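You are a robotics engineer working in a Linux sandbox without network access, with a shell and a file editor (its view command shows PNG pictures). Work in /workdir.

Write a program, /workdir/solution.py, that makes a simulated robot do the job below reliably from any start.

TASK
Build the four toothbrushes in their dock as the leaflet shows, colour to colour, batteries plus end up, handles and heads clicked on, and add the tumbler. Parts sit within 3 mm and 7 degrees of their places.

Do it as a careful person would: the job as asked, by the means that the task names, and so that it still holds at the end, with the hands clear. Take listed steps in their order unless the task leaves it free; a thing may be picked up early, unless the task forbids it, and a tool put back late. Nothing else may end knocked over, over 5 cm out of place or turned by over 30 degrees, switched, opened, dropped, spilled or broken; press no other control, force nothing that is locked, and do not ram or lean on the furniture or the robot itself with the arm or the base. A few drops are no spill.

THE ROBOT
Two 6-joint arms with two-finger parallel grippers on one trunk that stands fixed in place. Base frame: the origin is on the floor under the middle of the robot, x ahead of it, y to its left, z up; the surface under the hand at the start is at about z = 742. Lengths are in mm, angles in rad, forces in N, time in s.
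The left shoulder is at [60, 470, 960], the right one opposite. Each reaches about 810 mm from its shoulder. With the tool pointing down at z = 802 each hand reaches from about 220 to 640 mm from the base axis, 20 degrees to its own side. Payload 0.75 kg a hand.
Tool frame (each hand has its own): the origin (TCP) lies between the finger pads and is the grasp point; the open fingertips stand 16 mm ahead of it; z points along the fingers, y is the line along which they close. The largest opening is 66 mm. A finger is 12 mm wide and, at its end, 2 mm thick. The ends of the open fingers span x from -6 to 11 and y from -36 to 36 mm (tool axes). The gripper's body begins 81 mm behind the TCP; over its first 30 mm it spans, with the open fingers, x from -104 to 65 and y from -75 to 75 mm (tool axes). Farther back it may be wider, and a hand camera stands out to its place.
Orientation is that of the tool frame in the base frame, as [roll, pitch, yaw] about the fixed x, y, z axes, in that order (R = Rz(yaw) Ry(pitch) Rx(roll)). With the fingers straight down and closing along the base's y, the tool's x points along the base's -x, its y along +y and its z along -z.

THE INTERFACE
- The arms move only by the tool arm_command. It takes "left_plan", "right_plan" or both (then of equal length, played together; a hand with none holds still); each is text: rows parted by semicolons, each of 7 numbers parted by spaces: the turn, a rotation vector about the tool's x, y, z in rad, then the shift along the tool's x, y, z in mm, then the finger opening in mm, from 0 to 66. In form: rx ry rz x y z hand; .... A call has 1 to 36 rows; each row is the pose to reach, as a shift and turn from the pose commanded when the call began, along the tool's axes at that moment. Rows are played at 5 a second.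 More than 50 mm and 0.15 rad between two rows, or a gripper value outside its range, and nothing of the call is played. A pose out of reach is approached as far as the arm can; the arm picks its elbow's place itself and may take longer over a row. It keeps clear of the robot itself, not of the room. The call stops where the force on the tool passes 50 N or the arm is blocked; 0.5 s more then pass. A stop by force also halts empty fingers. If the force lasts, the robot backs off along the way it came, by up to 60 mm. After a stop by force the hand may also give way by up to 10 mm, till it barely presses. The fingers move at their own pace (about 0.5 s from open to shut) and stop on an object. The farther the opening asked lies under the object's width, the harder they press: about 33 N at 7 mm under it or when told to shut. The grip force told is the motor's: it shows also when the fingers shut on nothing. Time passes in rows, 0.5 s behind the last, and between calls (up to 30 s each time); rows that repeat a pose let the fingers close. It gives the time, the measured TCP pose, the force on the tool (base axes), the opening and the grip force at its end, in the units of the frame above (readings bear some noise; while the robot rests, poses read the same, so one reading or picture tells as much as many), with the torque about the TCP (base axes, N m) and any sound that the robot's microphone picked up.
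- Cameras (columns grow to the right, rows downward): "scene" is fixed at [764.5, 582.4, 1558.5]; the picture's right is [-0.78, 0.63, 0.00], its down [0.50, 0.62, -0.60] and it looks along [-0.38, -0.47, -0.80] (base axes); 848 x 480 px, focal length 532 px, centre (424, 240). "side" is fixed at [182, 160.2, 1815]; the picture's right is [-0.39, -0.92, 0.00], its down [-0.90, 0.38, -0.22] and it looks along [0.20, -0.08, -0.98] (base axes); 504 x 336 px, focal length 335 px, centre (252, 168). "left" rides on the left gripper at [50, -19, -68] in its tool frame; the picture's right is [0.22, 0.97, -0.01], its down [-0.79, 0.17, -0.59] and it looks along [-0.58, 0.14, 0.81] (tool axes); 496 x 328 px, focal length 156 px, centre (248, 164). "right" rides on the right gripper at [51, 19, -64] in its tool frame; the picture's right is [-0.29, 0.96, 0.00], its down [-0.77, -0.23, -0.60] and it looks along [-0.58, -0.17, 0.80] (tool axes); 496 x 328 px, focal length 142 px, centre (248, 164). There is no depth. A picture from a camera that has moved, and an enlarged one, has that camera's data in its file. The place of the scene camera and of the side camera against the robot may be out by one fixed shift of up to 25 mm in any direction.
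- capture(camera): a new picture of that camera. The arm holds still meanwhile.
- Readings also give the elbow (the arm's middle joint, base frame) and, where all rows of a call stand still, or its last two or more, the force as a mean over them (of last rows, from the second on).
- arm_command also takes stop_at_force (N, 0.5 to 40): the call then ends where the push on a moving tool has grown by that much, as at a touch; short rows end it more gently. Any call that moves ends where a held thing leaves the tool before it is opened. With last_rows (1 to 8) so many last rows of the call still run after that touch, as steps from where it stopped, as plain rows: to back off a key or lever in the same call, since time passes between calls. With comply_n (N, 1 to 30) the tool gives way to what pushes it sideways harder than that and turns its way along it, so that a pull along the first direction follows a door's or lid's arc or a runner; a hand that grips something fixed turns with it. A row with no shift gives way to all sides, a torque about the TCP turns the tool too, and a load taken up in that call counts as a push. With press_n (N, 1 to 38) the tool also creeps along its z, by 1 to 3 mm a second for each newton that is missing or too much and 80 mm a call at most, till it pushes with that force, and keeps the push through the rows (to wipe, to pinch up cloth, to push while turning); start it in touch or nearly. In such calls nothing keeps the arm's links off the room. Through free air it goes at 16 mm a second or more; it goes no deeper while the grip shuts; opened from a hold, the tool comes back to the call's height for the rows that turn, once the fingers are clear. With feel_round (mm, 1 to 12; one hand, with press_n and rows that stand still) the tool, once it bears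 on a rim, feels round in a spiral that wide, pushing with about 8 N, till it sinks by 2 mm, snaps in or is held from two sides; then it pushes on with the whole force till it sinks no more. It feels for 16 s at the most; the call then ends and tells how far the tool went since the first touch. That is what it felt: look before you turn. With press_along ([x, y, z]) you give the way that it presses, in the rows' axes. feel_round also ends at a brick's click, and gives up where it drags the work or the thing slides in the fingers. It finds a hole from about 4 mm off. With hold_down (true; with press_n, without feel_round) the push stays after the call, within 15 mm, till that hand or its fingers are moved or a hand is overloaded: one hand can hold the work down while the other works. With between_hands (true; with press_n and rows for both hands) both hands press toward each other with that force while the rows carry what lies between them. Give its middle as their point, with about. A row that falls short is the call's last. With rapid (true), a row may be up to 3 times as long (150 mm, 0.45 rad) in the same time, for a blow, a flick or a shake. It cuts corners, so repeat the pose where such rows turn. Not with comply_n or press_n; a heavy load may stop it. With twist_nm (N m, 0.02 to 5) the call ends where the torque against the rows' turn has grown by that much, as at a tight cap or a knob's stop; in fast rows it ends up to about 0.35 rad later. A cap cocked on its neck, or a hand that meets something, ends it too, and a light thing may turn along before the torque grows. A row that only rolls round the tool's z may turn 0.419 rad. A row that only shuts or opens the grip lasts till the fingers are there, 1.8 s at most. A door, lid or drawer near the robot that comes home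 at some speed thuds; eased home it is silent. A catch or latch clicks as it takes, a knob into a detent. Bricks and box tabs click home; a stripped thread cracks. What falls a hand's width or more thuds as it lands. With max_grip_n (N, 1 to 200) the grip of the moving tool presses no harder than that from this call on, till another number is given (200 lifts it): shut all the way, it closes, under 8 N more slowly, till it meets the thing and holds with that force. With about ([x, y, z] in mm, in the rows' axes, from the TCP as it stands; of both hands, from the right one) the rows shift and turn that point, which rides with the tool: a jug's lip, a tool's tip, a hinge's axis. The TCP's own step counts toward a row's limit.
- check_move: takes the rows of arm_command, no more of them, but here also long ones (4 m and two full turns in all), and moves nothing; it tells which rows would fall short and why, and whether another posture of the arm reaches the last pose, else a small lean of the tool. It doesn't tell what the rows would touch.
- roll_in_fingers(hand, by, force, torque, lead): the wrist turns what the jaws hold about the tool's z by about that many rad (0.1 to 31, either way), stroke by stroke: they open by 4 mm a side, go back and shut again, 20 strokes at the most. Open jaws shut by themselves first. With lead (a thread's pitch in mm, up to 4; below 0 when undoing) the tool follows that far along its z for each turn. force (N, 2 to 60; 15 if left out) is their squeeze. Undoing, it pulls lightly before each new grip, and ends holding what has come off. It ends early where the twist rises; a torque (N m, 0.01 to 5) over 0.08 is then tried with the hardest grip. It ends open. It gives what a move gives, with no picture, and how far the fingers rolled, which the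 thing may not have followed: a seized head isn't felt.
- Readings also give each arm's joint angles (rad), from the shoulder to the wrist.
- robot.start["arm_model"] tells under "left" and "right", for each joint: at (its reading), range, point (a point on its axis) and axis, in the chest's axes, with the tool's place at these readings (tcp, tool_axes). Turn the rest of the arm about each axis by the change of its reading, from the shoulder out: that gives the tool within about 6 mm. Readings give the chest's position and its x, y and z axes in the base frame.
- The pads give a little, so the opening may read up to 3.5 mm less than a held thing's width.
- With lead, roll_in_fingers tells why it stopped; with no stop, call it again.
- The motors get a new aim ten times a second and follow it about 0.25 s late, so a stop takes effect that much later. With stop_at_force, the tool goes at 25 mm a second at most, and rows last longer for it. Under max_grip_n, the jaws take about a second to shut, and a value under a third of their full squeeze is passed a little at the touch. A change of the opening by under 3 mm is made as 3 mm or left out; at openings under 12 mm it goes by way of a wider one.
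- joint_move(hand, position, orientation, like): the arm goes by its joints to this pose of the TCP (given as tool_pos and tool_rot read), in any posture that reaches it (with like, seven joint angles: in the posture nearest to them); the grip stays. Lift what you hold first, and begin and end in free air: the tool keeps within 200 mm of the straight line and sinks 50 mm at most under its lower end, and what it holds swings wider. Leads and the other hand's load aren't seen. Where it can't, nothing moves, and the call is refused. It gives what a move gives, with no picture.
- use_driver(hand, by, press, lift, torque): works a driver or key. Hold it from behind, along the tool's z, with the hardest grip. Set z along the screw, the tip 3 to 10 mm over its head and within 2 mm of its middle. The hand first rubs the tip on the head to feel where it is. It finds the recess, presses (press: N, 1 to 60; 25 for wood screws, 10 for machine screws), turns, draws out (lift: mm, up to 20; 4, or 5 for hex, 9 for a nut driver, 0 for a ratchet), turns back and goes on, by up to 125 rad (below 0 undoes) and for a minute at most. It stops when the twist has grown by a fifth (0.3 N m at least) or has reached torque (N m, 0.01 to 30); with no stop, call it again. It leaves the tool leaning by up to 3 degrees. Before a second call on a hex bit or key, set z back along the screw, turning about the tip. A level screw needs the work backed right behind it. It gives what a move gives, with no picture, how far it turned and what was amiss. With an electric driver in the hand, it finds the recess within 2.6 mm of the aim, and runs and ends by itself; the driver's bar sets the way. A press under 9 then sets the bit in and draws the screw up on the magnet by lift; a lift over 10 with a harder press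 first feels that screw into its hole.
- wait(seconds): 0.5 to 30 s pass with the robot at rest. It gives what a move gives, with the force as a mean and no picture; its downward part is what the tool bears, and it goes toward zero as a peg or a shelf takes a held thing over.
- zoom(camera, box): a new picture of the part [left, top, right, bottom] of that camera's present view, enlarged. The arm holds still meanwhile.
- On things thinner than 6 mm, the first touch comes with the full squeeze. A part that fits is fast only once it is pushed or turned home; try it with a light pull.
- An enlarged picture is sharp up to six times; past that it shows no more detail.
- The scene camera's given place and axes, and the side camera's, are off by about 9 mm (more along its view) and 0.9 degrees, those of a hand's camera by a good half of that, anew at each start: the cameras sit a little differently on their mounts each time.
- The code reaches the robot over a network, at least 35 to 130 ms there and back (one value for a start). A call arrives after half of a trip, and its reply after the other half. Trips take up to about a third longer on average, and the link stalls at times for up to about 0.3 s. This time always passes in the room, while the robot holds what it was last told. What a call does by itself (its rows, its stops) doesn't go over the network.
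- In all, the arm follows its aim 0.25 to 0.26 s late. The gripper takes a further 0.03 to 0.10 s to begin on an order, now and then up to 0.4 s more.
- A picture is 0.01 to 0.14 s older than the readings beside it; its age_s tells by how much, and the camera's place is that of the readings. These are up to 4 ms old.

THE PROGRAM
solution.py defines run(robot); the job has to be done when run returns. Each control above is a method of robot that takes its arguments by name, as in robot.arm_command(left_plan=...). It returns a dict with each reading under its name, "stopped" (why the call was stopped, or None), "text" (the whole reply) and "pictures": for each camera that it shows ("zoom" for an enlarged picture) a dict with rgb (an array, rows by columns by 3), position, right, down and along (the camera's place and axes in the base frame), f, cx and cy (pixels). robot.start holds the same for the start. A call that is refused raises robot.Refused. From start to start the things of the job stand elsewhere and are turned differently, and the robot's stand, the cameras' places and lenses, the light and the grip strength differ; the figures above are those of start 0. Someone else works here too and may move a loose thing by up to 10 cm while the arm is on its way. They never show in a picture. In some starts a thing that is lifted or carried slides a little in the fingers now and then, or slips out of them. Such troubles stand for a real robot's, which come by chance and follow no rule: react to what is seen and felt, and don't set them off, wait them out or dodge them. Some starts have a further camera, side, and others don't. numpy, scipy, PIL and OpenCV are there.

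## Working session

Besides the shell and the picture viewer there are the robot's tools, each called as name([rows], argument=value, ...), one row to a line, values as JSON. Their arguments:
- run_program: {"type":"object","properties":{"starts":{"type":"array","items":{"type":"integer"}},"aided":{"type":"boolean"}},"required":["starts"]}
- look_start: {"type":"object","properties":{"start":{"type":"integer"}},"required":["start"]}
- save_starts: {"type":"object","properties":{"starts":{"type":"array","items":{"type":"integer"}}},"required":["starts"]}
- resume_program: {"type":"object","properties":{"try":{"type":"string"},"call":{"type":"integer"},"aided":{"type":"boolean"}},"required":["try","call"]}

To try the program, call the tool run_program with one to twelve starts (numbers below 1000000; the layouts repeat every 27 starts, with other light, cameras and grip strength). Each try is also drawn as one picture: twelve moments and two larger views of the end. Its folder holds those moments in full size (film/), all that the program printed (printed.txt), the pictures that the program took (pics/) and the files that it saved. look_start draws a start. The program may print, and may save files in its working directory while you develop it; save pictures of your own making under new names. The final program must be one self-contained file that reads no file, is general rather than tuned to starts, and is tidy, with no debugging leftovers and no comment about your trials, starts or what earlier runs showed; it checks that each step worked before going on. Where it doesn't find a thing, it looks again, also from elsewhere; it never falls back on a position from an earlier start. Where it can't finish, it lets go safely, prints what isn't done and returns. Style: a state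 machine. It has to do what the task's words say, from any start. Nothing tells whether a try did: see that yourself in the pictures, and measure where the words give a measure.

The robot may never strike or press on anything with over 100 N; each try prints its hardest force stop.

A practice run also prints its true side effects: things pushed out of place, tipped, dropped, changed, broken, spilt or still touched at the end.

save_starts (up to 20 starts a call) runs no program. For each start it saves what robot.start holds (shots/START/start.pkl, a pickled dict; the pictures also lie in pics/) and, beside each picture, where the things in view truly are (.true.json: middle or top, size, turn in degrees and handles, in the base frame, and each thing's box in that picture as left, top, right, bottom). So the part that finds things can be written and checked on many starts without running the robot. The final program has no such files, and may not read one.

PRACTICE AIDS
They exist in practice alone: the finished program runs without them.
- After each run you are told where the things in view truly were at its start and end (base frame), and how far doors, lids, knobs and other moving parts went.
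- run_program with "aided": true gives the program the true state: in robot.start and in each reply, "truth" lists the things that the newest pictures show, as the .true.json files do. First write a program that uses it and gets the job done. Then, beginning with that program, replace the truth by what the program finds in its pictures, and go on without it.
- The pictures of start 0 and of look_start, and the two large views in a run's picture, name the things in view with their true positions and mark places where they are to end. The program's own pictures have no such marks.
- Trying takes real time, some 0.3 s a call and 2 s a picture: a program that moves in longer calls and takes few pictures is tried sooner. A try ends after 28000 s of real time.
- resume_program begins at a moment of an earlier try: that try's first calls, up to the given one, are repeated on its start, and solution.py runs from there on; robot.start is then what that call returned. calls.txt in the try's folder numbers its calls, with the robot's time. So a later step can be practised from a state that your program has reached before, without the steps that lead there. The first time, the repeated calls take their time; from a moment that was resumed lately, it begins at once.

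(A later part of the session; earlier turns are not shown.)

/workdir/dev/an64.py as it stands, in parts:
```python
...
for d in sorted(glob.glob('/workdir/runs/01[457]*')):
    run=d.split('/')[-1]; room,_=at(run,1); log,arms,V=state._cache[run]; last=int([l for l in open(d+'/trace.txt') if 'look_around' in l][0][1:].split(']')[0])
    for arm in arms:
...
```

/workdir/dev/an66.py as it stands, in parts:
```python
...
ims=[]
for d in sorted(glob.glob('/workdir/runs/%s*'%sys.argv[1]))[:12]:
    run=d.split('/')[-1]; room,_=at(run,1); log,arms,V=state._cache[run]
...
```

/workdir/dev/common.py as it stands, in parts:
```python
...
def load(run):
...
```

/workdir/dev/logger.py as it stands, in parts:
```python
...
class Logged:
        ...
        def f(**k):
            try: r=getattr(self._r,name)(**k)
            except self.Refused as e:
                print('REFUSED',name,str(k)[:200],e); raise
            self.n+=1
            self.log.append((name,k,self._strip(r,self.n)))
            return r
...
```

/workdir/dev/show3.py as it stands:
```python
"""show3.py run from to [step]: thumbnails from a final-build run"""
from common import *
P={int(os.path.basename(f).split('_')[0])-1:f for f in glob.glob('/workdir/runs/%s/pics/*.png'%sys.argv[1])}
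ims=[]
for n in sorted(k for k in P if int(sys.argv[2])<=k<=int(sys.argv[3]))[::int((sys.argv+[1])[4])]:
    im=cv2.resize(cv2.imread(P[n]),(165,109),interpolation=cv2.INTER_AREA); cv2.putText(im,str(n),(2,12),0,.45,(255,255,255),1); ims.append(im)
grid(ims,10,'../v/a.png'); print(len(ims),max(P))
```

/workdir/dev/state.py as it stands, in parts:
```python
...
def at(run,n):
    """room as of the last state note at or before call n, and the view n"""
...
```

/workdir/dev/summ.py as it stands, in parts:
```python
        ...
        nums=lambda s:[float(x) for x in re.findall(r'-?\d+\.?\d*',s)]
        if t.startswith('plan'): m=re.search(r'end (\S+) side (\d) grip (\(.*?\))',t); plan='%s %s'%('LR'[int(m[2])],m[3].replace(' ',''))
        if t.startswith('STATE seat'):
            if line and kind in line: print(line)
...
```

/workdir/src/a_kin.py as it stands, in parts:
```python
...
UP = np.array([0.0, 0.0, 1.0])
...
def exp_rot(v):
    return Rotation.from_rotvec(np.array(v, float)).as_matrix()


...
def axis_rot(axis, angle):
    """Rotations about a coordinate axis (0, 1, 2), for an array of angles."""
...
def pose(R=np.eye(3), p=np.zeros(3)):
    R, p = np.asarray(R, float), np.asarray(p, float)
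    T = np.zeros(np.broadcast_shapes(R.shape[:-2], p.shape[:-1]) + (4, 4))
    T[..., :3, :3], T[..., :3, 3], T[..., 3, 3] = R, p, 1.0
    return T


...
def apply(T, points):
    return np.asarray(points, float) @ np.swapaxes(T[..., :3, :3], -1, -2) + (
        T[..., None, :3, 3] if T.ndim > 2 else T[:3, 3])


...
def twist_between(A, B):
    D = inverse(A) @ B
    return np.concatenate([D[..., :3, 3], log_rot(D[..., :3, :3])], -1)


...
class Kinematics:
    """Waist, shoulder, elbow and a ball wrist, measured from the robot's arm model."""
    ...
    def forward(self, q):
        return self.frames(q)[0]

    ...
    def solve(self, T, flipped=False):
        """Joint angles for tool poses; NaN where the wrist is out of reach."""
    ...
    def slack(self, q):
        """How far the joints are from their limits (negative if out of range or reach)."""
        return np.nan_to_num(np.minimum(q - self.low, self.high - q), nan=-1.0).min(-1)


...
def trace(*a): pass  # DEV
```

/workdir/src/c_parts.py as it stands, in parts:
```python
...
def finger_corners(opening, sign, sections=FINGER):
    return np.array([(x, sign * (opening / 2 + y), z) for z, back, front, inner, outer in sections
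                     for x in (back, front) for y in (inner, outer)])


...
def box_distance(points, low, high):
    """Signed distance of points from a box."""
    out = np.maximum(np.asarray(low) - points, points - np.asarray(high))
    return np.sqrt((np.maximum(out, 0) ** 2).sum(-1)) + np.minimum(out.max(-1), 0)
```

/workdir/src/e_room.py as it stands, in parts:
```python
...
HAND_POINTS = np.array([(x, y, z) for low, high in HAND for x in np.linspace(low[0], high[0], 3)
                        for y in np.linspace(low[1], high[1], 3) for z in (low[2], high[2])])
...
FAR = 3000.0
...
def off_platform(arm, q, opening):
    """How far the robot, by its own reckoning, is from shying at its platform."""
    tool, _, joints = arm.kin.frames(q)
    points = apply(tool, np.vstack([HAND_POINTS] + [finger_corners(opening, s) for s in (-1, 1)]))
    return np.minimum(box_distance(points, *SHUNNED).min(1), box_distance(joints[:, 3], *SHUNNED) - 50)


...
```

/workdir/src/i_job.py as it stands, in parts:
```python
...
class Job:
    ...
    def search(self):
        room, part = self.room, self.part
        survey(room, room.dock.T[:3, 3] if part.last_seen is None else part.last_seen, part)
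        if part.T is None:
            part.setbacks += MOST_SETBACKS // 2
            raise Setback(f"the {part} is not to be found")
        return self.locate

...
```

View /workdir/v/a.png

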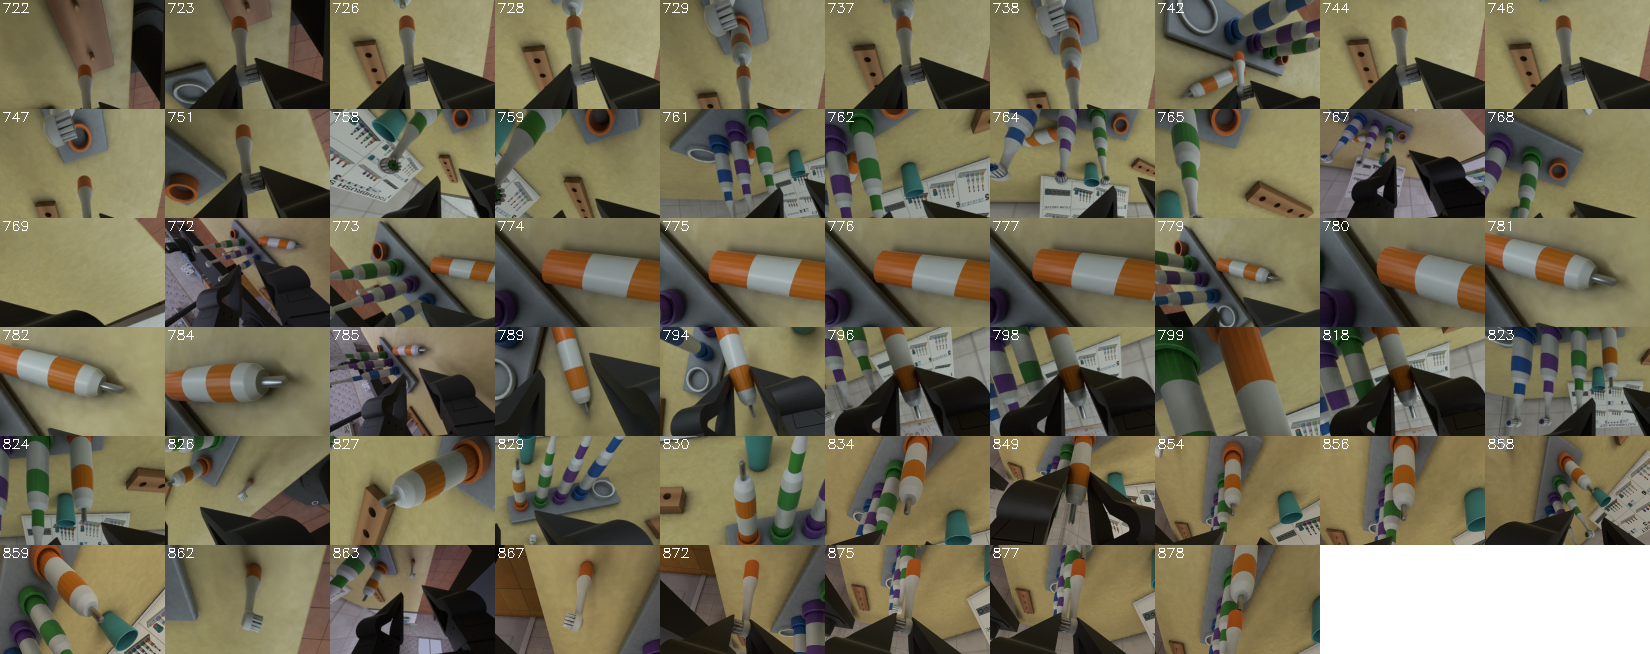

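```bash
cd /workdir/dev && cat > an70.py <<'EOF'
"""an70.py kind runs: entering"""
import sys,glob,re
from common import *
kind=sys.argv[1]; rows=[]
nums=lambda s:[float(x) for x in re.findall(r'-?\d+\.?\d*(?:e[-+]\d+)?',s)]
for run in sys.argv[2:]:
  for d in sorted(glob.glob('/workdir/runs/%s*'%run)):
    if not os.path.exists(d+'/trace.txt'): continue
    cur=None
    for l in open(d+'/trace.txt'):
        l=re.sub(r'\s+',' ',l.strip()); n=l.split(' ')[0]; t=l[len(n)+1:]
        if t.startswith('plan'): m=re.search(r'end (\S+) side (\d) grip (\(.*?\))',t); plan='%s%s'%('LR'[int(m[2])],m[3].replace(' ',''))
        if t.startswith('STATE'):
            cur=None
            if t.startswith('STATE seat') and kind in t: cur=dict(run=d.split('/')[-1],n=n,plan=plan,ev=[]); rows.append(cur)
        elif cur is None: continue
        elif t.startswith('enter'): v=nums(t); cur['ev'].append(('e',v[3],v[6]))
        elif t.startswith('push'): v=nums(t); cur['ev'].append(('p%d'%v[0]+('c' if v[7] else ''),v[3],v[6]))
        elif t.startswith('down'): v=nums(t); cur['ev'].append(('d',v[2],v[5]))
print(len(rows))
import collections
print(collections.Counter(sum(e[0]=='e' for e in r['ev']) for r in rows))
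for r in rows:
    if sum(e[0]=='e' for e in r['ev'])>1: print(r['run'],r['n'],r['plan'],' '.join('%s:%.1f'%e[:2] for e in r['ev']))
one=[r for r in rows if sum(e[0]=='e' for e in r['ev'])==1]
print('first e',np.percentile([r['ev'][0][1] for r in one],[0,5,25,50,75,95,100]))
print('d',np.percentile([e[1] for r in one for e in r['ev'] if e[0]=='d'],[0,5,25,50,75,95,100]))
print('c',np.percentile([e[1] for r in one for e in r['ev'] if e[0].endswith('c')],[0,5,25,50,75,95,100]))
print(collections.Counter(''.join(e[0] for e in r['ev']).split('d')[0] for r in one))
print(collections.Counter(r['ev'][-1][0] for r in one))
EOF
python an70.py head 016 017 018 019 021; python an70.py handle 016 017 018 019 021
```

```text
153
Counter({1: 123, 2: 20, 3: 6, 5: 2, 4: 1, 0: 1})
016_start0 [661] R(0,12) e:-1.7 p4:14.0 p8:13.6 e:-3.2 p4:13.1 p8:12.7 e:-4.4 p4:7.7 d:8.1 p4:7.9 p8:7.3 p12:6.2 p16:5.7 p20:5.4 p24:4.8 p28:4.0 p32:3.7 p36c:-0.5
016_start1 [1182] R(0,12) e:-2.2 p4:12.1 p8:9.7 e:-5.8 d:7.2 p4:5.0 p8:4.7 p12c:0.5
016_start1 [1230] R(0,24) e:-2.0 p4:12.2 p8:11.2 e:-1.9 p4:12.2 p8:9.1 d:8.7 p4:7.7 p8:7.2 p12:5.5 p16c:0.6
016_start29 [1006] L(0,12) e:-2.7 p4:10.7 p8:10.6 e:-5.4 p4:7.7 d:7.5 p4:7.2 p8:7.0 p12:5.7 p16:5.2 p20:2.7 p24c:1.1
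016_start4 [649] R(0,12) e:-2.0 p4:14.5 p8:13.6 e:-2.7 p4:13.6 p8:8.4 d:8.8 p4:8.6 p8:8.3 p12:8.0 p16:7.5 p20:6.8 p24:6.0 p28:5.6 p32c:1.4
016_start4 [726] L(0,12) e:-2.8 p4:13.8 p8:12.7 e:-4.3 p4:13.0 p8:12.9 e:-3.8 p4:12.1 p8:6.6 d:6.9 p4:6.8 p8:6.7 p12:6.5 p16:6.5 p20:5.8 p24:5.5 p28:5.1 p32:4.5 p36:4.1
017_start31 [657] R(0,24) e:-4.4 p4:11.9 e:-5.7 d:11.8 p4:6.5 p8:5.4 p12:4.6 p16:3.7 p20:3.4 p24c:-0.6
017_start32 [599] R(0,12) e:-3.7 p4:9.4 e:-6.7 d:8.7 p4:8.5 p8:8.5 p12:8.2 p16:6.6 p20:5.6 p24:5.2 p28c:2.3
017_start32 [649] R(0,24) e:-5.0 p4:10.3 e:-4.6 p4:10.2 e:-3.7 p4:11.1 p8:6.0 d:6.4 p4:6.1 p8:6.0 p12:5.8 p16:5.2 p20:5.0 p24:4.3 p28:3.5 p32:3.1 p36c:-1.1
017_start32 [713] R(0,36) e:-3.1 p4:12.8 p8:11.1 e:-6.8 d:6.4 p4:5.6 p8:4.7 p12:4.3 p16c:0.1
017_start33 [540] R(0,36) e:-0.2 e:-5.5 d:10.7 p4:5.1 p8:4.2 p12:3.7 p16:3.2 p20:3.0 p24:2.5 p28c:-1.7
017_start36 [590] R(0,0) e:-1.8 p4:13.6 p8:12.7 e:-1.8 p4:13.1 p8:12.8 e:-2.9 p4:12.4 p8:12.1 e:-3.8 p4:11.9 p8:11.9 e:-3.4 p4:11.0 p8:8.2 d:8.1 p4:7.3 p8:6.4 p12:3.8 p16c:1.4
017_start36 [664] R(0,24) e:2.4 e:-2.6 p4:9.0 d:7.7 p4:7.0 p8:5.8 p12:5.3 p16c:0.8
017_start37 [778] R(0,12) e:-3.5 p4:12.1 p8:11.1 e:-5.3 p4:11.7 p8:9.9 d:7.7 p4:6.1 p8:4.6 p12c:0.6
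017_start39 [628] R(0,24) e:-3.9 p4:12.9 p8:12.8 e:-4.7 p4:12.9 p8:11.9 d:10.4 p4:5.6 p8:4.5 p12:2.0 p16c:-0.1
018_start35 [538] R(0,0) e:-3.0 p4:12.3 p8:12.0 e:-4.3 p4:10.6 p8:6.9 d:7.0 p4:7.0 p8:6.7 p12:6.0 p16:5.8 p20:3.2 p24c:0.8
018_start54 [596] R(0,12) e:-2.9 p4:12.8 p8:12.4 e:-3.5 p4:11.7 p8:6.0 d:6.4 p4:6.0 p8:5.9 p12:5.8 p16:5.5 p20:5.2 p24:4.7 p28:3.8 p32:3.3 p36c:-0.7
018_start55 [618] R(0,0) e:-3.4 p4:11.2 p8:11.1 e:-7.8 d:5.5 p4:4.6 p8:4.2 p12:3.2 p16c:-0.9
018_start57 [559] R(0,24) e:-3.1 p4:12.7 p8:11.6 e:-4.6 p4:8.7 d:8.5 p4:8.2 p8:7.7 p12:6.6 p16:6.4 p20:5.9 p24:5.1 p28c:1.0
018_start57 [711] L(2,52) e:-4.2 p4:11.5 e:-4.2 p4:11.3 e:-4.5 p4:11.0 d:9.0 p4:5.9 p8:4.6 p12:4.1 p16:3.2 p20:2.8 p24c:-0.7
018_start58 [674] R(0,24) e:-2.8 p4:13.1 p8:13.0 e:-2.0 p4:13.7 p8:11.9 d:8.1 p4:4.2 p8c:1.3
018_start59 [622] R(0,24) e:-3.3 p4:12.3 p8:12.1 e:-2.3 p4:10.5 e:-4.0 p4:10.7 e:-5.2 p4:10.7 e:-6.9 d:5.2 p4:5.0 p8:4.0 p12:3.4 p16c:-0.7
018_start60 [533] R(0,36) e:-4.3 p4:12.0 e:-3.1 p4:14.0 p8:13.5 e:-3.2 p4:13.0 p8:7.1 d:6.8 p4:6.9 p8:6.2 p12:6.0 p16:5.6 p20:5.0 p24:4.5 p28c:0.7
018_start62 [520] R(0,0) e:-3.0 p4:12.5 p8:11.9 e:-5.4 p4:7.3 d:6.2 p4:5.9 p8:5.6 p12:3.2 p16c:1.1
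018_start62 [569] R(0,12) e:-2.8 p4:12.3 p8:10.8 e:-6.1 d:9.7 p4:9.5 p8:7.3 p12:6.1 p16:4.8 p20:4.1 p24:3.1 p28c:-0.8
019_start63 [807] R(0,0) e:-2.2 p4:13.6 p8:13.3 e:-1.7 p4:13.2 p8:10.5 e:-5.5 p4:9.1 d:9.0
019_start65 [676] R(0,12) e:-4.6 p4:11.4 e:-5.9 d:11.3 p4:11.3 p8:8.2 p12:6.0 p16:4.7 p20:2.1 p24c:-0.3
019_start66 [760] R(0,12) e:-3.2 p4:13.0 p8:12.3 e:-4.6 p4:12.9 p8:12.4 e:-5.5 p4:11.8 e:-4.2 p4:12.1 d:10.6
021_start25 [634] R(0,0) e:-3.2 p4:13.2 p8:11.6 e:-4.9 p4:12.1 p8:10.1 d:7.4 p4:6.6 p8:5.3 p12c:1.4
first e [-6.25 -5.63 -4.83 -4.18 -3.35 -2.48 -1.37]
d [ 4.99  5.85  6.7   7.35  8.27  9.33 10.88]
c [-2.35 -1.46 -0.49  0.17  0.86  2.14  3.08]
Counter({'ep4': 86, 'ep4p8': 27, 'e': 10})
Counter({'p24c': 28, 'p20c': 22, 'p12c': 20, 'p16c': 19, 'p28c': 18, 'p32c': 9, 'd': 3, 'p36c': 2, 'p36': 1, 'p8c': 1})
161
Counter({1: 137, 2: 15, 0: 5, 3: 2, 8: 1, 4: 1})
016_start0 [531] R(0,60) e:0.1 e:-5.8 d:1.4 p4:1.2 p8:1.1 p12:0.8 p16:0.7 p20:0.6 p24c:-0.4
017_start29 [441] L(0,76) e:1.1 e:-5.1 d:1.8 p4:1.4 p8:1.4 p12:1.4 p16:1.1 p20:1.1 p24c:0.2
017_start31 [483] R(2,60) e:0.9 e:-6.2 d:1.7 p4:1.5 p8:1.4 p12:1.2 p16:1.1 p20:0.9 p24:0.7 p28c:-0.6
017_start34 [395] R(0,52) e:0.6 e:-5.3 d:2.1 p4:2.0 p8c:0.9
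017_start34 [495] R(0,60) e:0.6 e:-5.2 d:1.8 p4:1.5 p8:1.3 p12:1.0 p16:0.9 p20c:-0.1
017_start36 [465] R(0,52) e:4.6 e:0.8 e:-3.7 d:2.0 p4:1.7 p8c:0.7
017_start37 [547] R(0,60) e:0.3 e:-5.3 d:1.4 p4:1.2 p8:1.3 p12c:0.1
017_start40 [460] R(1,76) e:2.1 e:-5.2 d:2.8 p4:2.4 p8:2.2 p12:2.1 p16:1.9 p20:2.1 p24:1.9 p28c:1.1
018_start38 [463] R(0,76) e:0.4 e:-6.0 d:2.1 p4:1.8 p8:1.5 p12c:0.7
018_start56 [467] L(0,68) e:2.3 e:-4.5 d:2.4 p4c:1.3
019_start64 [560] R(0,60) e:1.2 e:0.7 e:-5.8 d:2.3 p4:2.1 p8c:1.1
019_start66 [556] R(0,60) e:0.4 e:-5.9 d:2.1 p4c:0.8
019_start66 [644] L(0,76) e:-0.4 e:-5.9 d:1.4 p4c:0.1
021_start17 [525] R(3,60) e:-0.7 e:-6.2 d:0.8 p4:0.5 p8:0.4 p12c:-0.7
021_start18 [463] R(0,52) e:4.5 e:-5.5 d:1.6 p4:1.3 p8:0.7 p12c:-0.2
021_start18 [666] R(4,-70) e:1.7 e:-1.6 p4:5.4 p8c:4.3 e:-2.3 e:-2.4 e:-2.4 e:-2.5 e:-2.3 e:-2.4
021_start22 [486] R(4,75) e:0.6 e:1.1 e:1.0 e:-3.0 p4:1.6 d:2.4 p4:2.0 p8:1.6 p12:1.5 p16:1.4 p20:1.3 p24c:0.1
021_start25 [478] L(0,68) e:0.3 e:-4.7 d:1.9 p4c:0.6
021_start25 [518] R(0,68) e:0.8 e:-6.2 d:1.4 p4c:0.3
first e [-6.97 -6.61 -6.21 -5.82 -5.44 -4.69 -2.24]
d [0.41 0.88 1.31 1.58 1.86 2.31 2.69]
c [-1.28 -0.67 -0.33 -0.04  0.36  0.94  1.42]
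Counter({'e': 135, 'ep4': 2})
Counter({'p20c': 29, 'p16c': 25, 'p24c': 23, 'p8c': 20, 'p12c': 19, 'p4c': 10, 'd': 7, 'p28c': 4})
```

```bash
cd /workdir/dev && grep -h "offset .* head" ../runs/0{17,18,19,21}*/trace.txt | sed 's/  */ /g' | python -c "
import sys,re,numpy as np
np.set_printoptions(precision=2,suppress=True,linewidth=200)
R=[]
for l in sys.stdin:
    v=[float(x) for x in re.findall(r'-?\d+\.?\d*',l)]
    if len(v)==12: R.append(v[1:]+['True' in l])
R=np.array(R); C=R[R[:,-1]==1]; print(len(R),len(C)); print(np.percentile(C,[0,2,10,50,90,98,100],axis=0)); print(R[R[:,-1]==0]); print(C[C[:,8]>0.8])
"; python show3.py 020_start17 560 800
```

```text
235 217
[[  -1.24   -1.22   -2.14   -1.73   -2.54   -4.12 -156.8    -3.4    -0.3     0.   -181.      1.  ]
 [  -0.9    -1.     -1.57   -1.56   -2.07   -3.37   -1.4    -3.     -0.27    0.   -179.      1.  ]
 [  -0.52   -0.56   -1.12   -1.18   -1.47   -2.01   -0.9    -2.4    -0.1     0.     -2.      1.  ]
 [   0.09    0.3     0.08   -0.27    0.26    0.14   -0.2    -1.6     0.2     0.      0.      1.  ]
 [   0.68    0.92    0.96    1.03    1.27    1.97    0.7    -0.6     1.      1.      1.      1.  ]
 [   1.16    1.49    1.7     1.66    2.17    5.07    0.97    1.      1.2     2.      5.      1.  ]
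 [   1.47    2.05    2.3     2.39    2.65    7.88   52.1     1.9     2.      2.      6.      1.  ]]
[[ 1.    0.58  3.62 -0.17  1.27 -0.35  0.1  -2.8   3.9   0.    0.    0.  ]
 [ 1.33 -0.19  3.08  0.91  1.    0.78  0.1  -2.8   3.9   0.    0.    0.  ]
 [ 0.95  0.35  3.34 -0.04  1.17 -0.53  0.1  -2.8   3.9   0.    0.    0.  ]
 [ 0.79  0.25  5.68 -0.12  1.31 -0.28  0.8  -2.6   6.2   1.   -1.    0.  ]
 [ 0.76 -0.2   5.99  1.97  0.25 -1.84  0.8  -2.6   6.2   1.   -1.    0.  ]
 [ 0.19 -0.13  5.    0.44 -0.03 -0.7   0.8  -2.6   6.2   1.   -1.    0.  ]
 [ 0.37  0.68 11.12  0.69 -0.06 13.7   0.7  -2.3  11.    1.   -1.    0.  ]
 [ 0.13  1.06 10.3   0.31 -0.64 16.8   0.7  -2.3  11.    1.   -1.    0.  ]
 [ 0.49  0.98 10.47 -0.13  0.58 -0.68  0.7  -2.3  11.    1.   -1.    0.  ]
 [ 0.47  0.48  7.83  0.61 -0.74  0.37 -0.8  -1.    7.    1.   -1.    0.  ]
 [-0.26 -1.03  6.83  0.37  0.18  2.27 -0.8  -1.    7.    1.   -1.    0.  ]
 [ 0.4   0.43  7.41  0.89 -0.49  0.57 -0.8  -1.    7.    1.   -1.    0.  ]
 [ 0.73  0.39  9.33  1.21 -0.22  0.32  0.5  -2.8  10.2   2.    0.    0.  ]
 [ 0.79  0.27  9.63  1.07  0.67 -0.08  0.5  -2.8  10.2   2.    0.    0.  ]
 [ 1.12  0.18 11.11  1.81  0.46 -1.61  0.5  -2.8  10.2   2.    0.    0.  ]
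 [-0.45  0.22  6.62 -0.84 -0.96  0.13 -0.3  -1.3   7.    0.   -1.    0.  ]
 [-1.03  0.67  5.88 -1.11 -0.   -0.49 -0.3  -1.3   7.    0.   -1.    0.  ]
 [-0.96  0.51  6.49 -0.63 -0.58 -0.   -0.3  -1.3   7.    0.   -1.    0.  ]]
[[  -0.47    1.12   -1.58   -0.51   -1.06    1.85   -0.4    -2.2     1.      0.      1.      1.  ]
 [  -0.51    0.86   -0.13    0.05    2.17    0.94   -0.4    -1.7     1.      1.     -1.      1.  ]
 [   0.29    0.64   -0.47    0.01    0.51   -0.09   -0.5    -1.2     1.      0.     -1.      1.  ]
 [   0.29    0.97   -1.52   -0.58    0.69    0.98   -0.4    -2.2     1.      0.      1.      1.  ]
 [   0.16    1.09   -1.54   -1.18    1.24   -1.52   -0.4    -1.7     1.      0.     -1.      1.  ]
 [   0.39    0.62   -1.49   -0.49    0.26   -1.21   -0.5    -1.2     1.      0.     -1.      1.  ]
 [  -0.55    0.53    0.41    1.66   -0.43   -1.94   -1.2    -1.6     1.      0.      0.      1.  ]
 [  -0.72    0.36    0.03    1.23   -2.     -1.57   -1.2    -1.6     1.      0.      0.      1.  ]
 [  -0.56    0.62    1.31   -0.27   -1.59    2.06   52.1     1.9     0.9     1.   -179.      1.  ]
 [  -0.25    0.72    1.82    1.22   -1.46    0.76   51.7     1.1     0.9     0.   -179.      1.  ]
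 [  -1.16    1.51    0.1    -0.73   -0.59    1.15   -1.4    -0.6     1.2     0.      1.      1.  ]
 [  -0.63    0.65    0.28   -0.89   -1.77    2.39   -1.1    -1.      1.2     1.      1.      1.  ]
 [  -0.66    1.45   -0.98   -0.96    0.3     0.94   -1.4    -0.6     1.2     0.      1.      1.  ]
 [  -0.45    0.66   -0.09   -0.41    0.41    1.72   -1.1    -1.      1.2     0.      1.      1.  ]
 [   0.07    0.56   -0.27   -0.63   -0.96    0.84    0.5    -2.8     1.      0.      1.      1.  ]
 [  -0.02   -0.15    0.58   -0.53   -1.32    0.23   -0.3    -1.3     1.      0.      0.      1.  ]
 [   1.06   -0.49   -0.7     0.23    0.91   -0.32   -0.4    -1.7     1.      0.     -1.      1.  ]
 [   0.43   -0.23   -0.54    0.13    1.29   -0.95   -0.5    -1.2     1.      0.     -2.      1.  ]
 [   0.78    0.78   -0.4    -0.58    0.94    0.47   -0.3    -1.3     1.      0.      0.      1.  ]
 [   1.01    0.07   -0.51   -0.61    0.79   -0.51   -0.4    -1.7     1.      0.     -1.      1.  ]
 [   0.36    0.24   -0.12   -0.74    0.9    -1.32   -0.5    -1.2     1.      0.     -2.      1.  ]
 [   0.83    0.41    0.28   -1.2    -2.09    0.64   -0.3    -1.5     1.2     1.      0.      1.  ]
 [   0.09    0.75   -0.34   -1.58   -2.52    1.16   -0.1    -0.9     1.2     1.      0.      1.  ]
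 [  -0.75    0.88   -0.29   -0.08   -1.78    1.77    0.1    -1.3     1.2     1.      1.      1.  ]
 [  -0.15    0.75   -0.62   -0.91    0.29   -0.44    0.7    -1.4     1.2     0.      0.      1.  ]
 [  -0.67    0.6    -0.48   -1.28   -0.16   -0.5     0.9    -0.8     1.2     0.      0.      1.  ]
 [  -0.7     1.69   -1.42   -0.38   -0.61   -0.03    0.1    -1.3     1.2     1.      1.      1.  ]
 [   0.09    0.43    1.14   -0.84   -1.      1.46   -0.3    -1.5     1.2     1.      1.      1.  ]
 [   0.84    0.05    1.14   -0.58   -0.54    1.21   -0.2    -0.9     1.2     0.      1.      1.  ]
 [   0.44    0.76    0.72   -0.68   -0.89    1.72    0.1    -1.3     1.2     0.      2.      1.  ]
 [   0.05    0.65    0.5    -0.59    0.83    0.77   -0.4    -0.5     1.2     0.      1.      1.  ]
 [   0.19    0.88    0.33   -0.72    0.79    1.2    -0.2    -0.9     1.2     0.      1.      1.  ]
 [  -0.33    0.38    0.74   -0.7     0.94    1.42    0.1    -1.3     1.2     0.      2.      1.  ]
 [  -0.26   -0.62    1.32    0.01    0.03    1.83   -0.8    -1.      1.      1.     -1.      1.  ]
 [  -0.3    -0.57    1.98    0.63    0.41    6.2     0.6    -0.2     2.      1.      6.      1.  ]
 [   0.12   -0.69    1.67    0.66    1.37    7.88    0.6    -0.2     2.      1.      6.      1.  ]
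 [  -0.03   -0.96    1.25    1.73    0.1     7.33    0.6    -0.2     2.      1.      6.      1.  ]
 [   0.15   -0.9     0.36    0.69    0.82   -0.89   -0.2    -1.3     1.      0.     -2.      1.  ]
 [   0.01   -0.83    0.14    1.05    1.38    1.24    0.1    -1.6     1.      1.     -1.      1.  ]
 [   0.07   -0.01    1.21    1.02    1.03    1.85    0.3    -1.8     1.      0.     -1.      1.  ]
 [   0.11   -0.71    0.72    1.02    0.55   -0.53   -0.2    -1.3     1.      0.     -2.      1.  ]
 [  -0.44   -0.16    1.06    1.17    1.15    2.07    0.1    -1.6     1.      1.     -1.      1.  ]
 [  -0.89    0.26    0.16   -1.44    1.82   -0.43   -0.3    -1.3     1.      1.     -2.      1.  ]
 [  -0.64   -0.26    0.43    0.07    1.39   -0.76    0.7    -0.9     1.      1.     -3.      1.  ]
 [  -0.17   -0.57    0.59   -0.57    1.63   -1.48    0.5    -1.4     1.      1.     -2.      1.  ]
 [  -0.22    0.72   -1.2    -0.72    0.93   -1.24   -0.3    -1.3     1.      0.     -2.      1.  ]
 [   0.47    0.71   -1.03   -0.7     0.63   -2.73    0.7    -0.9     1.      0.     -3.      1.  ]
 [   0.15    0.02   -1.24   -1.43    1.26   -2.2     0.5    -1.4     1.      1.     -2.      1.  ]
 [   0.66    0.2     0.19   -1.27   -0.51   -0.76   -0.3    -0.8     1.      0.     -2.      1.  ]
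 [  -0.16    0.39   -0.5     0.94   -1.13   -2.84   -1.4    -1.6     1.6     0.      0.      1.  ]]
69 859
```

View /workdir/v/a.png

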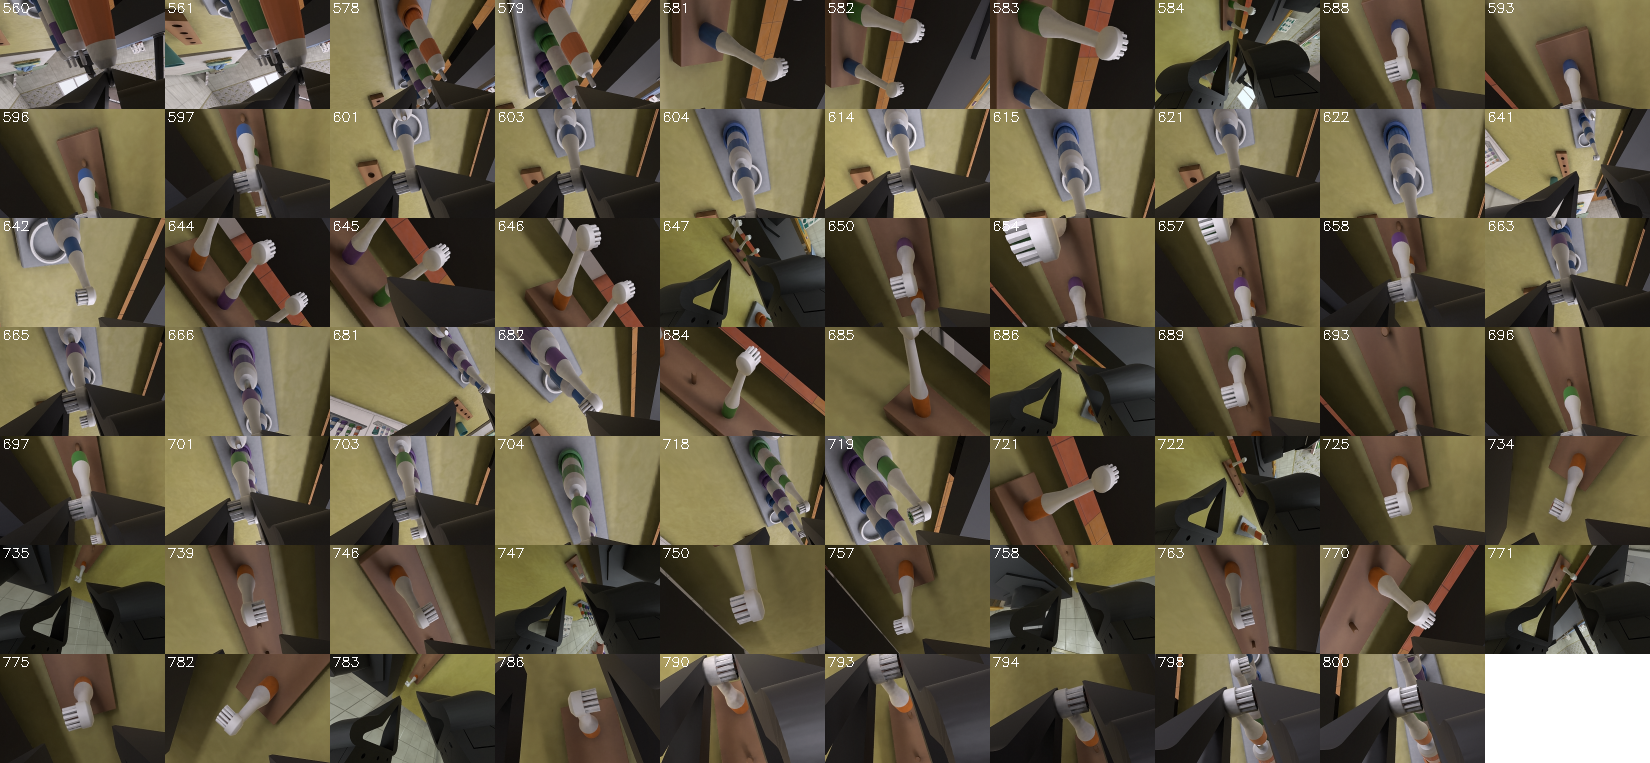

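```bash
cd /workdir/dev && cat > pic2call.py <<'EOF'
import sys,glob,os
d='/workdir/runs/'+sys.argv[1]
P=sorted({int(os.path.basename(f).split('_')[0])-1 for f in glob.glob(d+'/pics/*.png')})[1:]
L=[l.split() for l in open(d+'/calls.txt')]; C=[int(l[0]) for l in L if l[3] in('zoom','capture')]
print(len(P),len(C)); m=dict(zip(P,C))
for a in sys.argv[2:]: c=m[int(a)]; print(a,'->',c,[(l[0],l[1],l[3][0]) for l in L[c-1:c+9]])
EOF
python pic2call.py 020_start17 725 739; grep -h "out of reach" -l ../runs/01[5-9]*/trace.txt; cat > /workdir/solution.py <<'EOF'
import numpy as np
def run(robot):
    print(robot.start['text'])
EOF
```

```text
283 283
725 -> 672 [('672', '968.5', 'z'), ('673', '970.1', 'a'), ('674', '971.7', 'a'), ('675', '972.5', 'j'), ('676', '973.5', 'a'), ('677', '975.4', 'a'), ('678', '977.2', 'a'), ('679', '981.5', 'a'), ('680', '981.6', 'z'), ('681', '981.9', 'c')]
739 -> 685 [('685', '992.5', 'z'), ('686', '994.1', 'a'), ('687', '995.6', 'a'), ('688', '996.4', 'j'), ('689', '997.5', 'a'), ('690', '999.4', 'a'), ('691', '1001.6', 'a'), ('692', '1001.8', 'z'), ('693', '1002.1', 'c'), ('694', '1003.6', 'a')]
```

resume_program(try="020_start17", call=674, aided=true)

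```text
start 17: the program ran to its end; ended at 972 s after 0 calls; force stops 0; side effects: none; picture: runs/022_start17/film.png
truly, at the start (base frame, mm): toothbrush dock middle [353.0, -70.0, 750.0], turned 98.0 degrees; orange battery barrel middle [482.0, 56.0, 756.0], turned 22.0 degrees; battery middle [529.0, 120.0, 759.0], turned -62.0 degrees; green battery barrel middle [543.0, 228.0, 756.0], turned -173.0 degrees; battery middle [331.0, 313.0, 759.0], turned 9.0 degrees; purple battery barrel middle [308.0, 143.0, 756.0], turned -71.0 degrees; battery middle [532.0, -150.0, 759.0], turned 115.0 degrees; blue battery barrel middle [324.0, 362.0, 756.0], turned 65.0 degrees; battery middle [463.0, -59.0, 759.0], turned -68.0 degrees; rinsing tumbler middle [536.0, 329.0, 772.0], turned -140.0 degrees; orange motor handle middle [548.0, 8.0, 745.0], turned -156.0 degrees; orange brush head middle [230.0, -482.0, 782.0], turned -94.0 degrees; green motor handle middle [536.0, -356.0, 745.0], turned 164.0 degrees; green brush head middle [237.0, -390.0, 782.0], turned -94.0 degrees; purple motor handle middle [476.0, -211.0, 745.0], turned -163.0 degrees; purple brush head middle [233.0, -436.0, 782.0], turned -94.0 degrees
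truly, at the end (base frame, mm): toothbrush dock middle [353.0, -69.0, 750.0], turned 98.0 degrees; orange battery barrel middle [369.0, -187.0, 773.0], turned 145.0 degrees; battery middle [362.0, -131.0, 785.0], turned -50.0 degrees; green battery barrel middle [362.0, -132.0, 773.0], turned 98.0 degrees; battery middle [368.0, -188.0, 785.0], turned -121.0 degrees; purple battery barrel middle [354.0, -76.0, 773.0], turned 5.0 degrees; battery middle [345.0, -20.0, 785.0], turned 145.0 degrees; blue battery barrel middle [346.0, -20.0, 773.0], turned -85.0 degrees; battery middle [354.0, -76.0, 785.0], turned -79.0 degrees; rinsing tumbler middle [536.0, 329.0, 772.0], turned -140.0 degrees; orange motor handle middle [369.0, -187.0, 840.0], turned -48.0 degrees; orange brush head middle [230.0, -482.0, 782.0], turned -94.0 degrees; green motor handle middle [362.0, -132.0, 840.0], turned -42.0 degrees; green brush head middle [364.0, -132.0, 912.0], turned 98.0 degrees; purple motor handle middle [354.0, -76.0, 840.0], turned -34.0 degrees; purple brush head middle [356.0, -76.0, 913.0], turned 97.0 degrees
time: 971.7
left_tool_pos: [331.8, 471.9, 1116.3]
left_tool_rot: [3.138, 0.043, -3.134]
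left_ft_force: [5.3, -0.5, 2.5]
left_wrist_torque: [-0.03, -0.16, 0.0]
left_finger_gap: 27.5
left_grasp_force: 0.0
left_joint angles: [-0.003, -0.302, 0.0, 1.7, -0.003, 1.7, 0.002]
left_elbow: [28.0, 470.2, 1264.2]
right_tool_pos: [229.3, -485.7, 828.1]
right_tool_rot: [3.137, 0.206, 1.47]
right_ft_force: [1.8, 0.3, 3.7]
right_wrist_torque: [-0.04, 0.2, -0.11]
right_finger_gap: 29.6
right_grasp_force: 0.1
right_joint angles: [0.145, -0.206, 0.0, 2.716, -0.314, 0.7, 2.063]
right_elbow: [56.9, -470.1, 1265.9]
right hand out of reach, approached as far as the arm can: row 5 (row 5: the arm would meet the robot's body; short by 5.0 mm and 0.0 rad)
right joints allow a turn about the tool's z of: [0.873, -4.189]
chest position: [-0.1, 0.1, 959.9]
chest axes: [[1.0, 0.0, 0.0], [0.0, 1.0, 0.0], [0.0, 0.0, 1.0]]
```

```bash
cd /workdir && cat src/a_kin.py > solution.py && cat >> solution.py <<'EOF'
import pickle
def run(robot):
    rng=np.random.default_rng(1); out=[]
    for side,sy in (('right',-470),('left',470)):
        kin=Kinematics(robot.start['arm_model'][side],robot.start['chest position'])
        q0=np.array([0,-0.3,2.2,0,1.2,0.]); T0=kin.forward(q0)
        robot.joint_move(hand=side,position=T0[:3,3].tolist(),orientation=Rotation.from_matrix(T0[:3,:3]).as_euler('xyz').tolist(),like=np.insert(q0,2,0).tolist())
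        n=0
        while n<(220 if side=='right' else 80):
            R=exp_rot(np.r_[rng.uniform(-.35,.35,2),0])@axis_rot(2,rng.uniform(-2.6,2.6))@np.diag([-1.,1,-1])
            p=np.array([rng.uniform(185,260),sy+rng.uniform(-110,110),0]); zs=np.arange(940,765,-5.)
            Ts=pose(R,p+zs[:,None]*UP)
            if kin.slack(kin.solve(Ts)).min()<0.05: continue
            n+=1
            steps=twist_between(T0,Ts)
            try: r=robot.check_move(**{side+'_plan':'; '.join('%.5f %.5f %.5f %.2f %.2f %.2f 30'%(*s[3:],*s[:3]) for s in steps)})
            except robot.Refused as e: print(e); continue
            out.append((side,Ts,r['text']))
    pickle.dump(out,open('probe.pkl','wb')); print(out[0][2][:300])
EOF
```

```text
(no output)
```

run_program(starts=[17], aided=true)

```text
start 17: the program ran to its end; ended at 39 s after 302 calls; force stops 0; side effects: none; picture: runs/023_start17/film.png
truly, at the start (base frame, mm): toothbrush dock middle [353.0, -70.0, 750.0], turned 98.0 degrees; orange battery barrel middle [482.0, 56.0, 756.0], turned 22.0 degrees; battery middle [529.0, 120.0, 759.0], turned -62.0 degrees; green battery barrel middle [543.0, 228.0, 756.0], turned -173.0 degrees; battery middle [331.0, 313.0, 759.0], turned 9.0 degrees; purple battery barrel middle [308.0, 143.0, 756.0], turned -71.0 degrees; battery middle [532.0, -150.0, 759.0], turned 115.0 degrees; blue battery barrel middle [324.0, 362.0, 756.0], turned 65.0 degrees; battery middle [463.0, -59.0, 759.0], turned -68.0 degrees; rinsing tumbler middle [536.0, 329.0, 772.0], turned -140.0 degrees; orange motor handle middle [548.0, 8.0, 745.0], turned -156.0 degrees; orange brush head middle [230.0, -482.0, 782.0], turned -94.0 degrees; green motor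 handle middle [536.0, -356.0, 745.0], turned 164.0 degrees; green brush head middle [237.0, -390.0, 782.0], turned -94.0 degrees; purple motor handle middle [476.0, -211.0, 745.0], turned -163.0 degrees; purple brush head middle [233.0, -436.0, 782.0], turned -94.0 degrees
truly, at the end (base frame, mm): toothbrush dock middle [353.0, -70.0, 750.0], turned 98.0 degrees; orange battery barrel middle [482.0, 56.0, 756.0], turned 22.0 degrees; battery middle [529.0, 120.0, 759.0], turned -62.0 degrees; green battery barrel middle [543.0, 228.0, 756.0], turned -173.0 degrees; battery middle [331.0, 313.0, 759.0], turned 9.0 degrees; purple battery barrel middle [308.0, 143.0, 756.0], turned -71.0 degrees; battery middle [532.0, -150.0, 759.0], turned 115.0 degrees; blue battery barrel middle [324.0, 362.0, 756.0], turned 65.0 degrees; battery middle [463.0, -59.0, 759.0], turned -68.0 degrees; rinsing tumbler middle [536.0, 329.0, 772.0], turned -140.0 degrees; orange motor handle middle [548.0, 8.0, 745.0], turned -156.0 degrees; orange brush head middle [230.0, -482.0, 782.0], turned -94.0 degrees; green motor handle middle [536.0, -356.0, 745.0], turned 164.0 degrees; green brush head middle [237.0, -390.0, 782.0], turned -94.0 degrees; purple motor handle middle [476.0, -211.0, 745.0], turned -163.0 degrees; purple brush head middle [233.0, -436.0, 782.0], turned -94.0 degrees
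every row is in reach
```

```bash
cd /workdir/dev && cat > an71.py <<'EOF'
from state import *
import re,collections
D=pickle.load(open('../runs/023_start17/probe.pkl','rb'))
room,_=at('021_start17',600); arms={a.side:a for a in room.arms}
print([t[:330] for s,T,t in D if 'every' not in t][:2])
S=[]
for s,Ts,t in D:
    m=re.search(r'row (\d+): ([^;]*)',t); k=int(m[1])-1 if m else len(Ts)
    S.append((s,Ts,k,m[2] if m else ''))
print(collections.Counter(x[3] for x in S))
pickle.dump(S,open('../v/S.pkl','wb'))
rows=[]
for s,Ts,k,why in S:
    a=arms[s]; q=a.kin.solve(Ts); f=off_platform(a,q,30.)
    if k<len(Ts) and f[k]>0:
        P=apply(Ts[k],HAND_POINTS)-a.kin.shoulder; i=np.argmin(np.hypot(P[:,0],P[:,1]))
        rows.append(np.r_[k,f[k],Ts[k,:3,3]-a.kin.shoulder*(0,1,0),np.hypot(*P[i,:2]),P[i],HAND_POINTS[i]])
rows=np.array(rows); print(len(rows)); print(rows[np.argsort(-rows[:,5])].round()[:45])
EOF
python an71.py
```

```text
["right hand would fall short: row 18, 19, 20, 21, 22, 23, 24, 25, 26, 27, 28, 29, 30, 31, 32, 33, 34, 35 (row 18: the arm would meet the robot's body; short by 6.0 mm and 0.0 rad; no clear posture reaches the last pose from here)", "right hand would fall short: row 19, 20, 21, 22, 23, 24, 25, 26, 27, 28, 29, 30, 31, 32, 33, 34, 35 (row 19: the arm would meet the robot's body; short by 8.0 mm and 0.0 rad; no clear posture reaches the last pose from here)"]
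Counter({"the arm would meet the robot's body": 205, '': 93, "the arm can't take that pose from this posture": 1, 'joint 6 at its end (1 is at the shoulder)': 1})
186
[[  25.   14.  220.  100.  815.  140.  132.   46.  -68.   68.   33.  -62.]
 [  29.    4.  245.  102.  795.  134.   94.   96.  -79.   68.   33. -100.]
 [  32.   15.  225.   75.  780.  131.  122.   47.  -97.   68.   33.  -62.]
 [  21.   15.  214.   79.  835.  128.  105.   74.  -24.   20.   76.  -80.]
 [  24.    9.  239. -102.  820.  128.   97.  -83.  -91.   68.  -33.  -62.]
 [  32.   19.  223.  -78.  780.  122.  120.  -22.  -93.   20.  -76.  -80.]
 [  30.   15.  237. -108.  790.  122.  112.  -50.  -71.    0.   76. -108.]
 [  21.   15.  215.  -49.  835.  118.  105.  -55.  -25.   20.  -76.  -80.]
 [  19.   13.  210. -110.  845.  118.   90.  -76.  -27.  -20.   76.  -80.]
 [  22.   17.  231.  105.  830.  117.   75.   90.  -38.   20.   76. -108.]
 [  33.   10.  237.    0.  775.  116.  108.  -41. -106.  -20.   76.  -80.]
 [  26.   16.  219.   72.  810.  116.  113.   24.  -60.   20.   76.  -80.]
 [  28.    6.  219. -108.  800.  115.   91.  -71.  -62.   68.   33. -100.]
 [  28.   12.  221.  -69.  800.  114.  104.  -46.  -66.  -20.  -76.  -80.]
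 [  24.    7.  228.   71.  820.  113.   97.   58.  -84.   68.    0.  -62.]
 [  32.   20.  233.   18.  780.  112.  112.    9.  -86.   20.   76.  -80.]
 [  20.   13.  211.  106.  840.  111.   92.   62.  -56.   68.   33.  -62.]
 [  20.    3.  202.  100.  840.  110.   82.   73.  -29.   20.  -76.  -80.]
 [  21.   14.  212.  -31.  835.  109.  103.  -37.  -24.  -20.   76.  -80.]
 [  25.    9.  217.   85.  815.  109.   89.   62.  -79.   68.   33.  -62.]
 [  24.   10.  216.   64.  820.  109.  102.   39.  -62.   68.   33.  -62.]
 [  19.    1.  197.   89.  845.  109.  107.   21.   10. -112.  -24.  -90.]
 [  24.   13.  220.  -34.  820.  108.   95.  -52.  -50.   20.  -76.  -80.]
 [  18.    9.  207.  -58.  850.  108.   86.  -65.  -16.  -20.   76.  -80.]
 [  32.   12.  254.   29.  780.  108.  106.   20.  -80.  -20.   76. -108.]
 [  29.   18.  254.   62.  795.  107.  103.   32.  -73.   20.   76. -108.]
 [  21.    8.  205.   75.  835.  107.  101.   37.  -54.   68.    0.  -62.]
 [  28.   12.  216.  -29.  800.  106.  105.  -14.  -78.   68.  -33.  -62.]
 [  20.   12.  212.    4.  840.  106.  105.  -12.  -36.   68.   33.  -62.]
 [  30.   15.  258.  -40.  790.  105.  103.  -20.  -78.   20.  -76. -108.]
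 [  25.   13.  222. -102.  815.  105.   92.  -52.  -43.   20.   76. -108.]
 [  26.   18.  241.  101.  810.  105.   94.   47.  -64.  -20.  -76. -108.]
 [  20.   16.  214.   71.  840.  105.   77.   72.  -38.  -20.  -76.  -80.]
 [  25.   15.  243.  -92.  815.  105.   95.  -44.  -56.  -20.  -76. -108.]
 [  23.   12.  213.  -10.  825.  104.  103.  -15.  -35.  -20.  -76.  -80.]
 [  25.   14.  221.  -57.  815.  104.  101.  -25.  -56.   20.  -76.  -80.]
 [  28.   20.  234.   24.  800.  104.  102.   21.  -74.   20.   76.  -80.]
 [  25.   18.  230.   79.  815.  104.   85.   59.  -44.   20.   76. -108.]
 [  19.   10.  200.  107.  845.  103.   77.   68.  -33.    0.   76.  -80.]
 [  28.   11.  230.   17.  800.  103.   62.   82.  -88. -112.   24.  -90.]
 [  23.   14.  217.    8.  825.  102.  102.   14.  -38.  -20.  -76.  -80.]
 [  24.   13.  225.   80.  820.  102.   93.   41.  -34.  -20.  -76. -108.]
 [  21.   15.  216.   -3.  835.  102.  102.    2.  -27.   20.   76.  -80.]
 [  22.   12.  224.  -77.  830.  101.   82.  -60.  -56.  -20.   76.  -80.]
 [  18.    6.  202.   78.  850.  101.  101.    8.   11. -112.  -24.  -90.]]
```

```bash
cd /workdir/dev && cat > an72.py <<'EOF'
from state import *
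S=pickle.load(open('../v/S.pkl','rb')); room,_=at('021_start17',600); arms={a.side:a for a in room.arms}
S=[x for x in S if x[3]=='' or 'body' in x[3]]
pts=np.vstack([HAND_POINTS]+[finger_corners(30.,s) for s in (-1,1)])
P=np.array([apply(Ts,pts)-arms[s].kin.shoulder for s,Ts,k,w in S]); K=np.array([x[2] for x in S])
F=np.array([off_platform(arms[s],arms[s].kin.solve(Ts),30.) for s,Ts,k,w in S])
old=box_distance(P,(-FAR,-80,-FAR),(70,80,40)).min(2)
def first(f): return np.where((f<0).any(1),(f<0).argmax(1),f.shape[1])
k0=first(np.minimum(F+3,old-1)); print('old: missed',(k0>K).sum(),'lost',np.maximum(K-k0,0).mean())
res=[]
for X in range(95,140,5):
  for Y in range(80,135,5):
    for Z in range(-80,-10,5):
        k=first(np.minimum(np.minimum(F,box_distance(P,(-FAR,-Y,-FAR),(X,Y,Z)).min(2))+3,old-1))
        res.append(((k>K).sum(),np.maximum(K-k,0).mean(),X,Y,Z))
res=np.array(res)
for m in (0,2,5,10,20,40):
    r=res[res[:,0]<=m]
    if len(r): print(r[r[:,1].argmin()])
EOF
python an72.py
```

```text
old: missed 120 lost 2.9093959731543624
[  0.     9.98 135.   100.   -55.  ]
[  2.     9.56 135.   110.   -60.  ]
[  5.     8.26 135.   115.   -70.  ]
[ 10.     7.41 135.   105.   -75.  ]
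[ 20.     6.41 135.    90.   -80.  ]
[ 40.     5.21 115.   105.   -55.  ]
```

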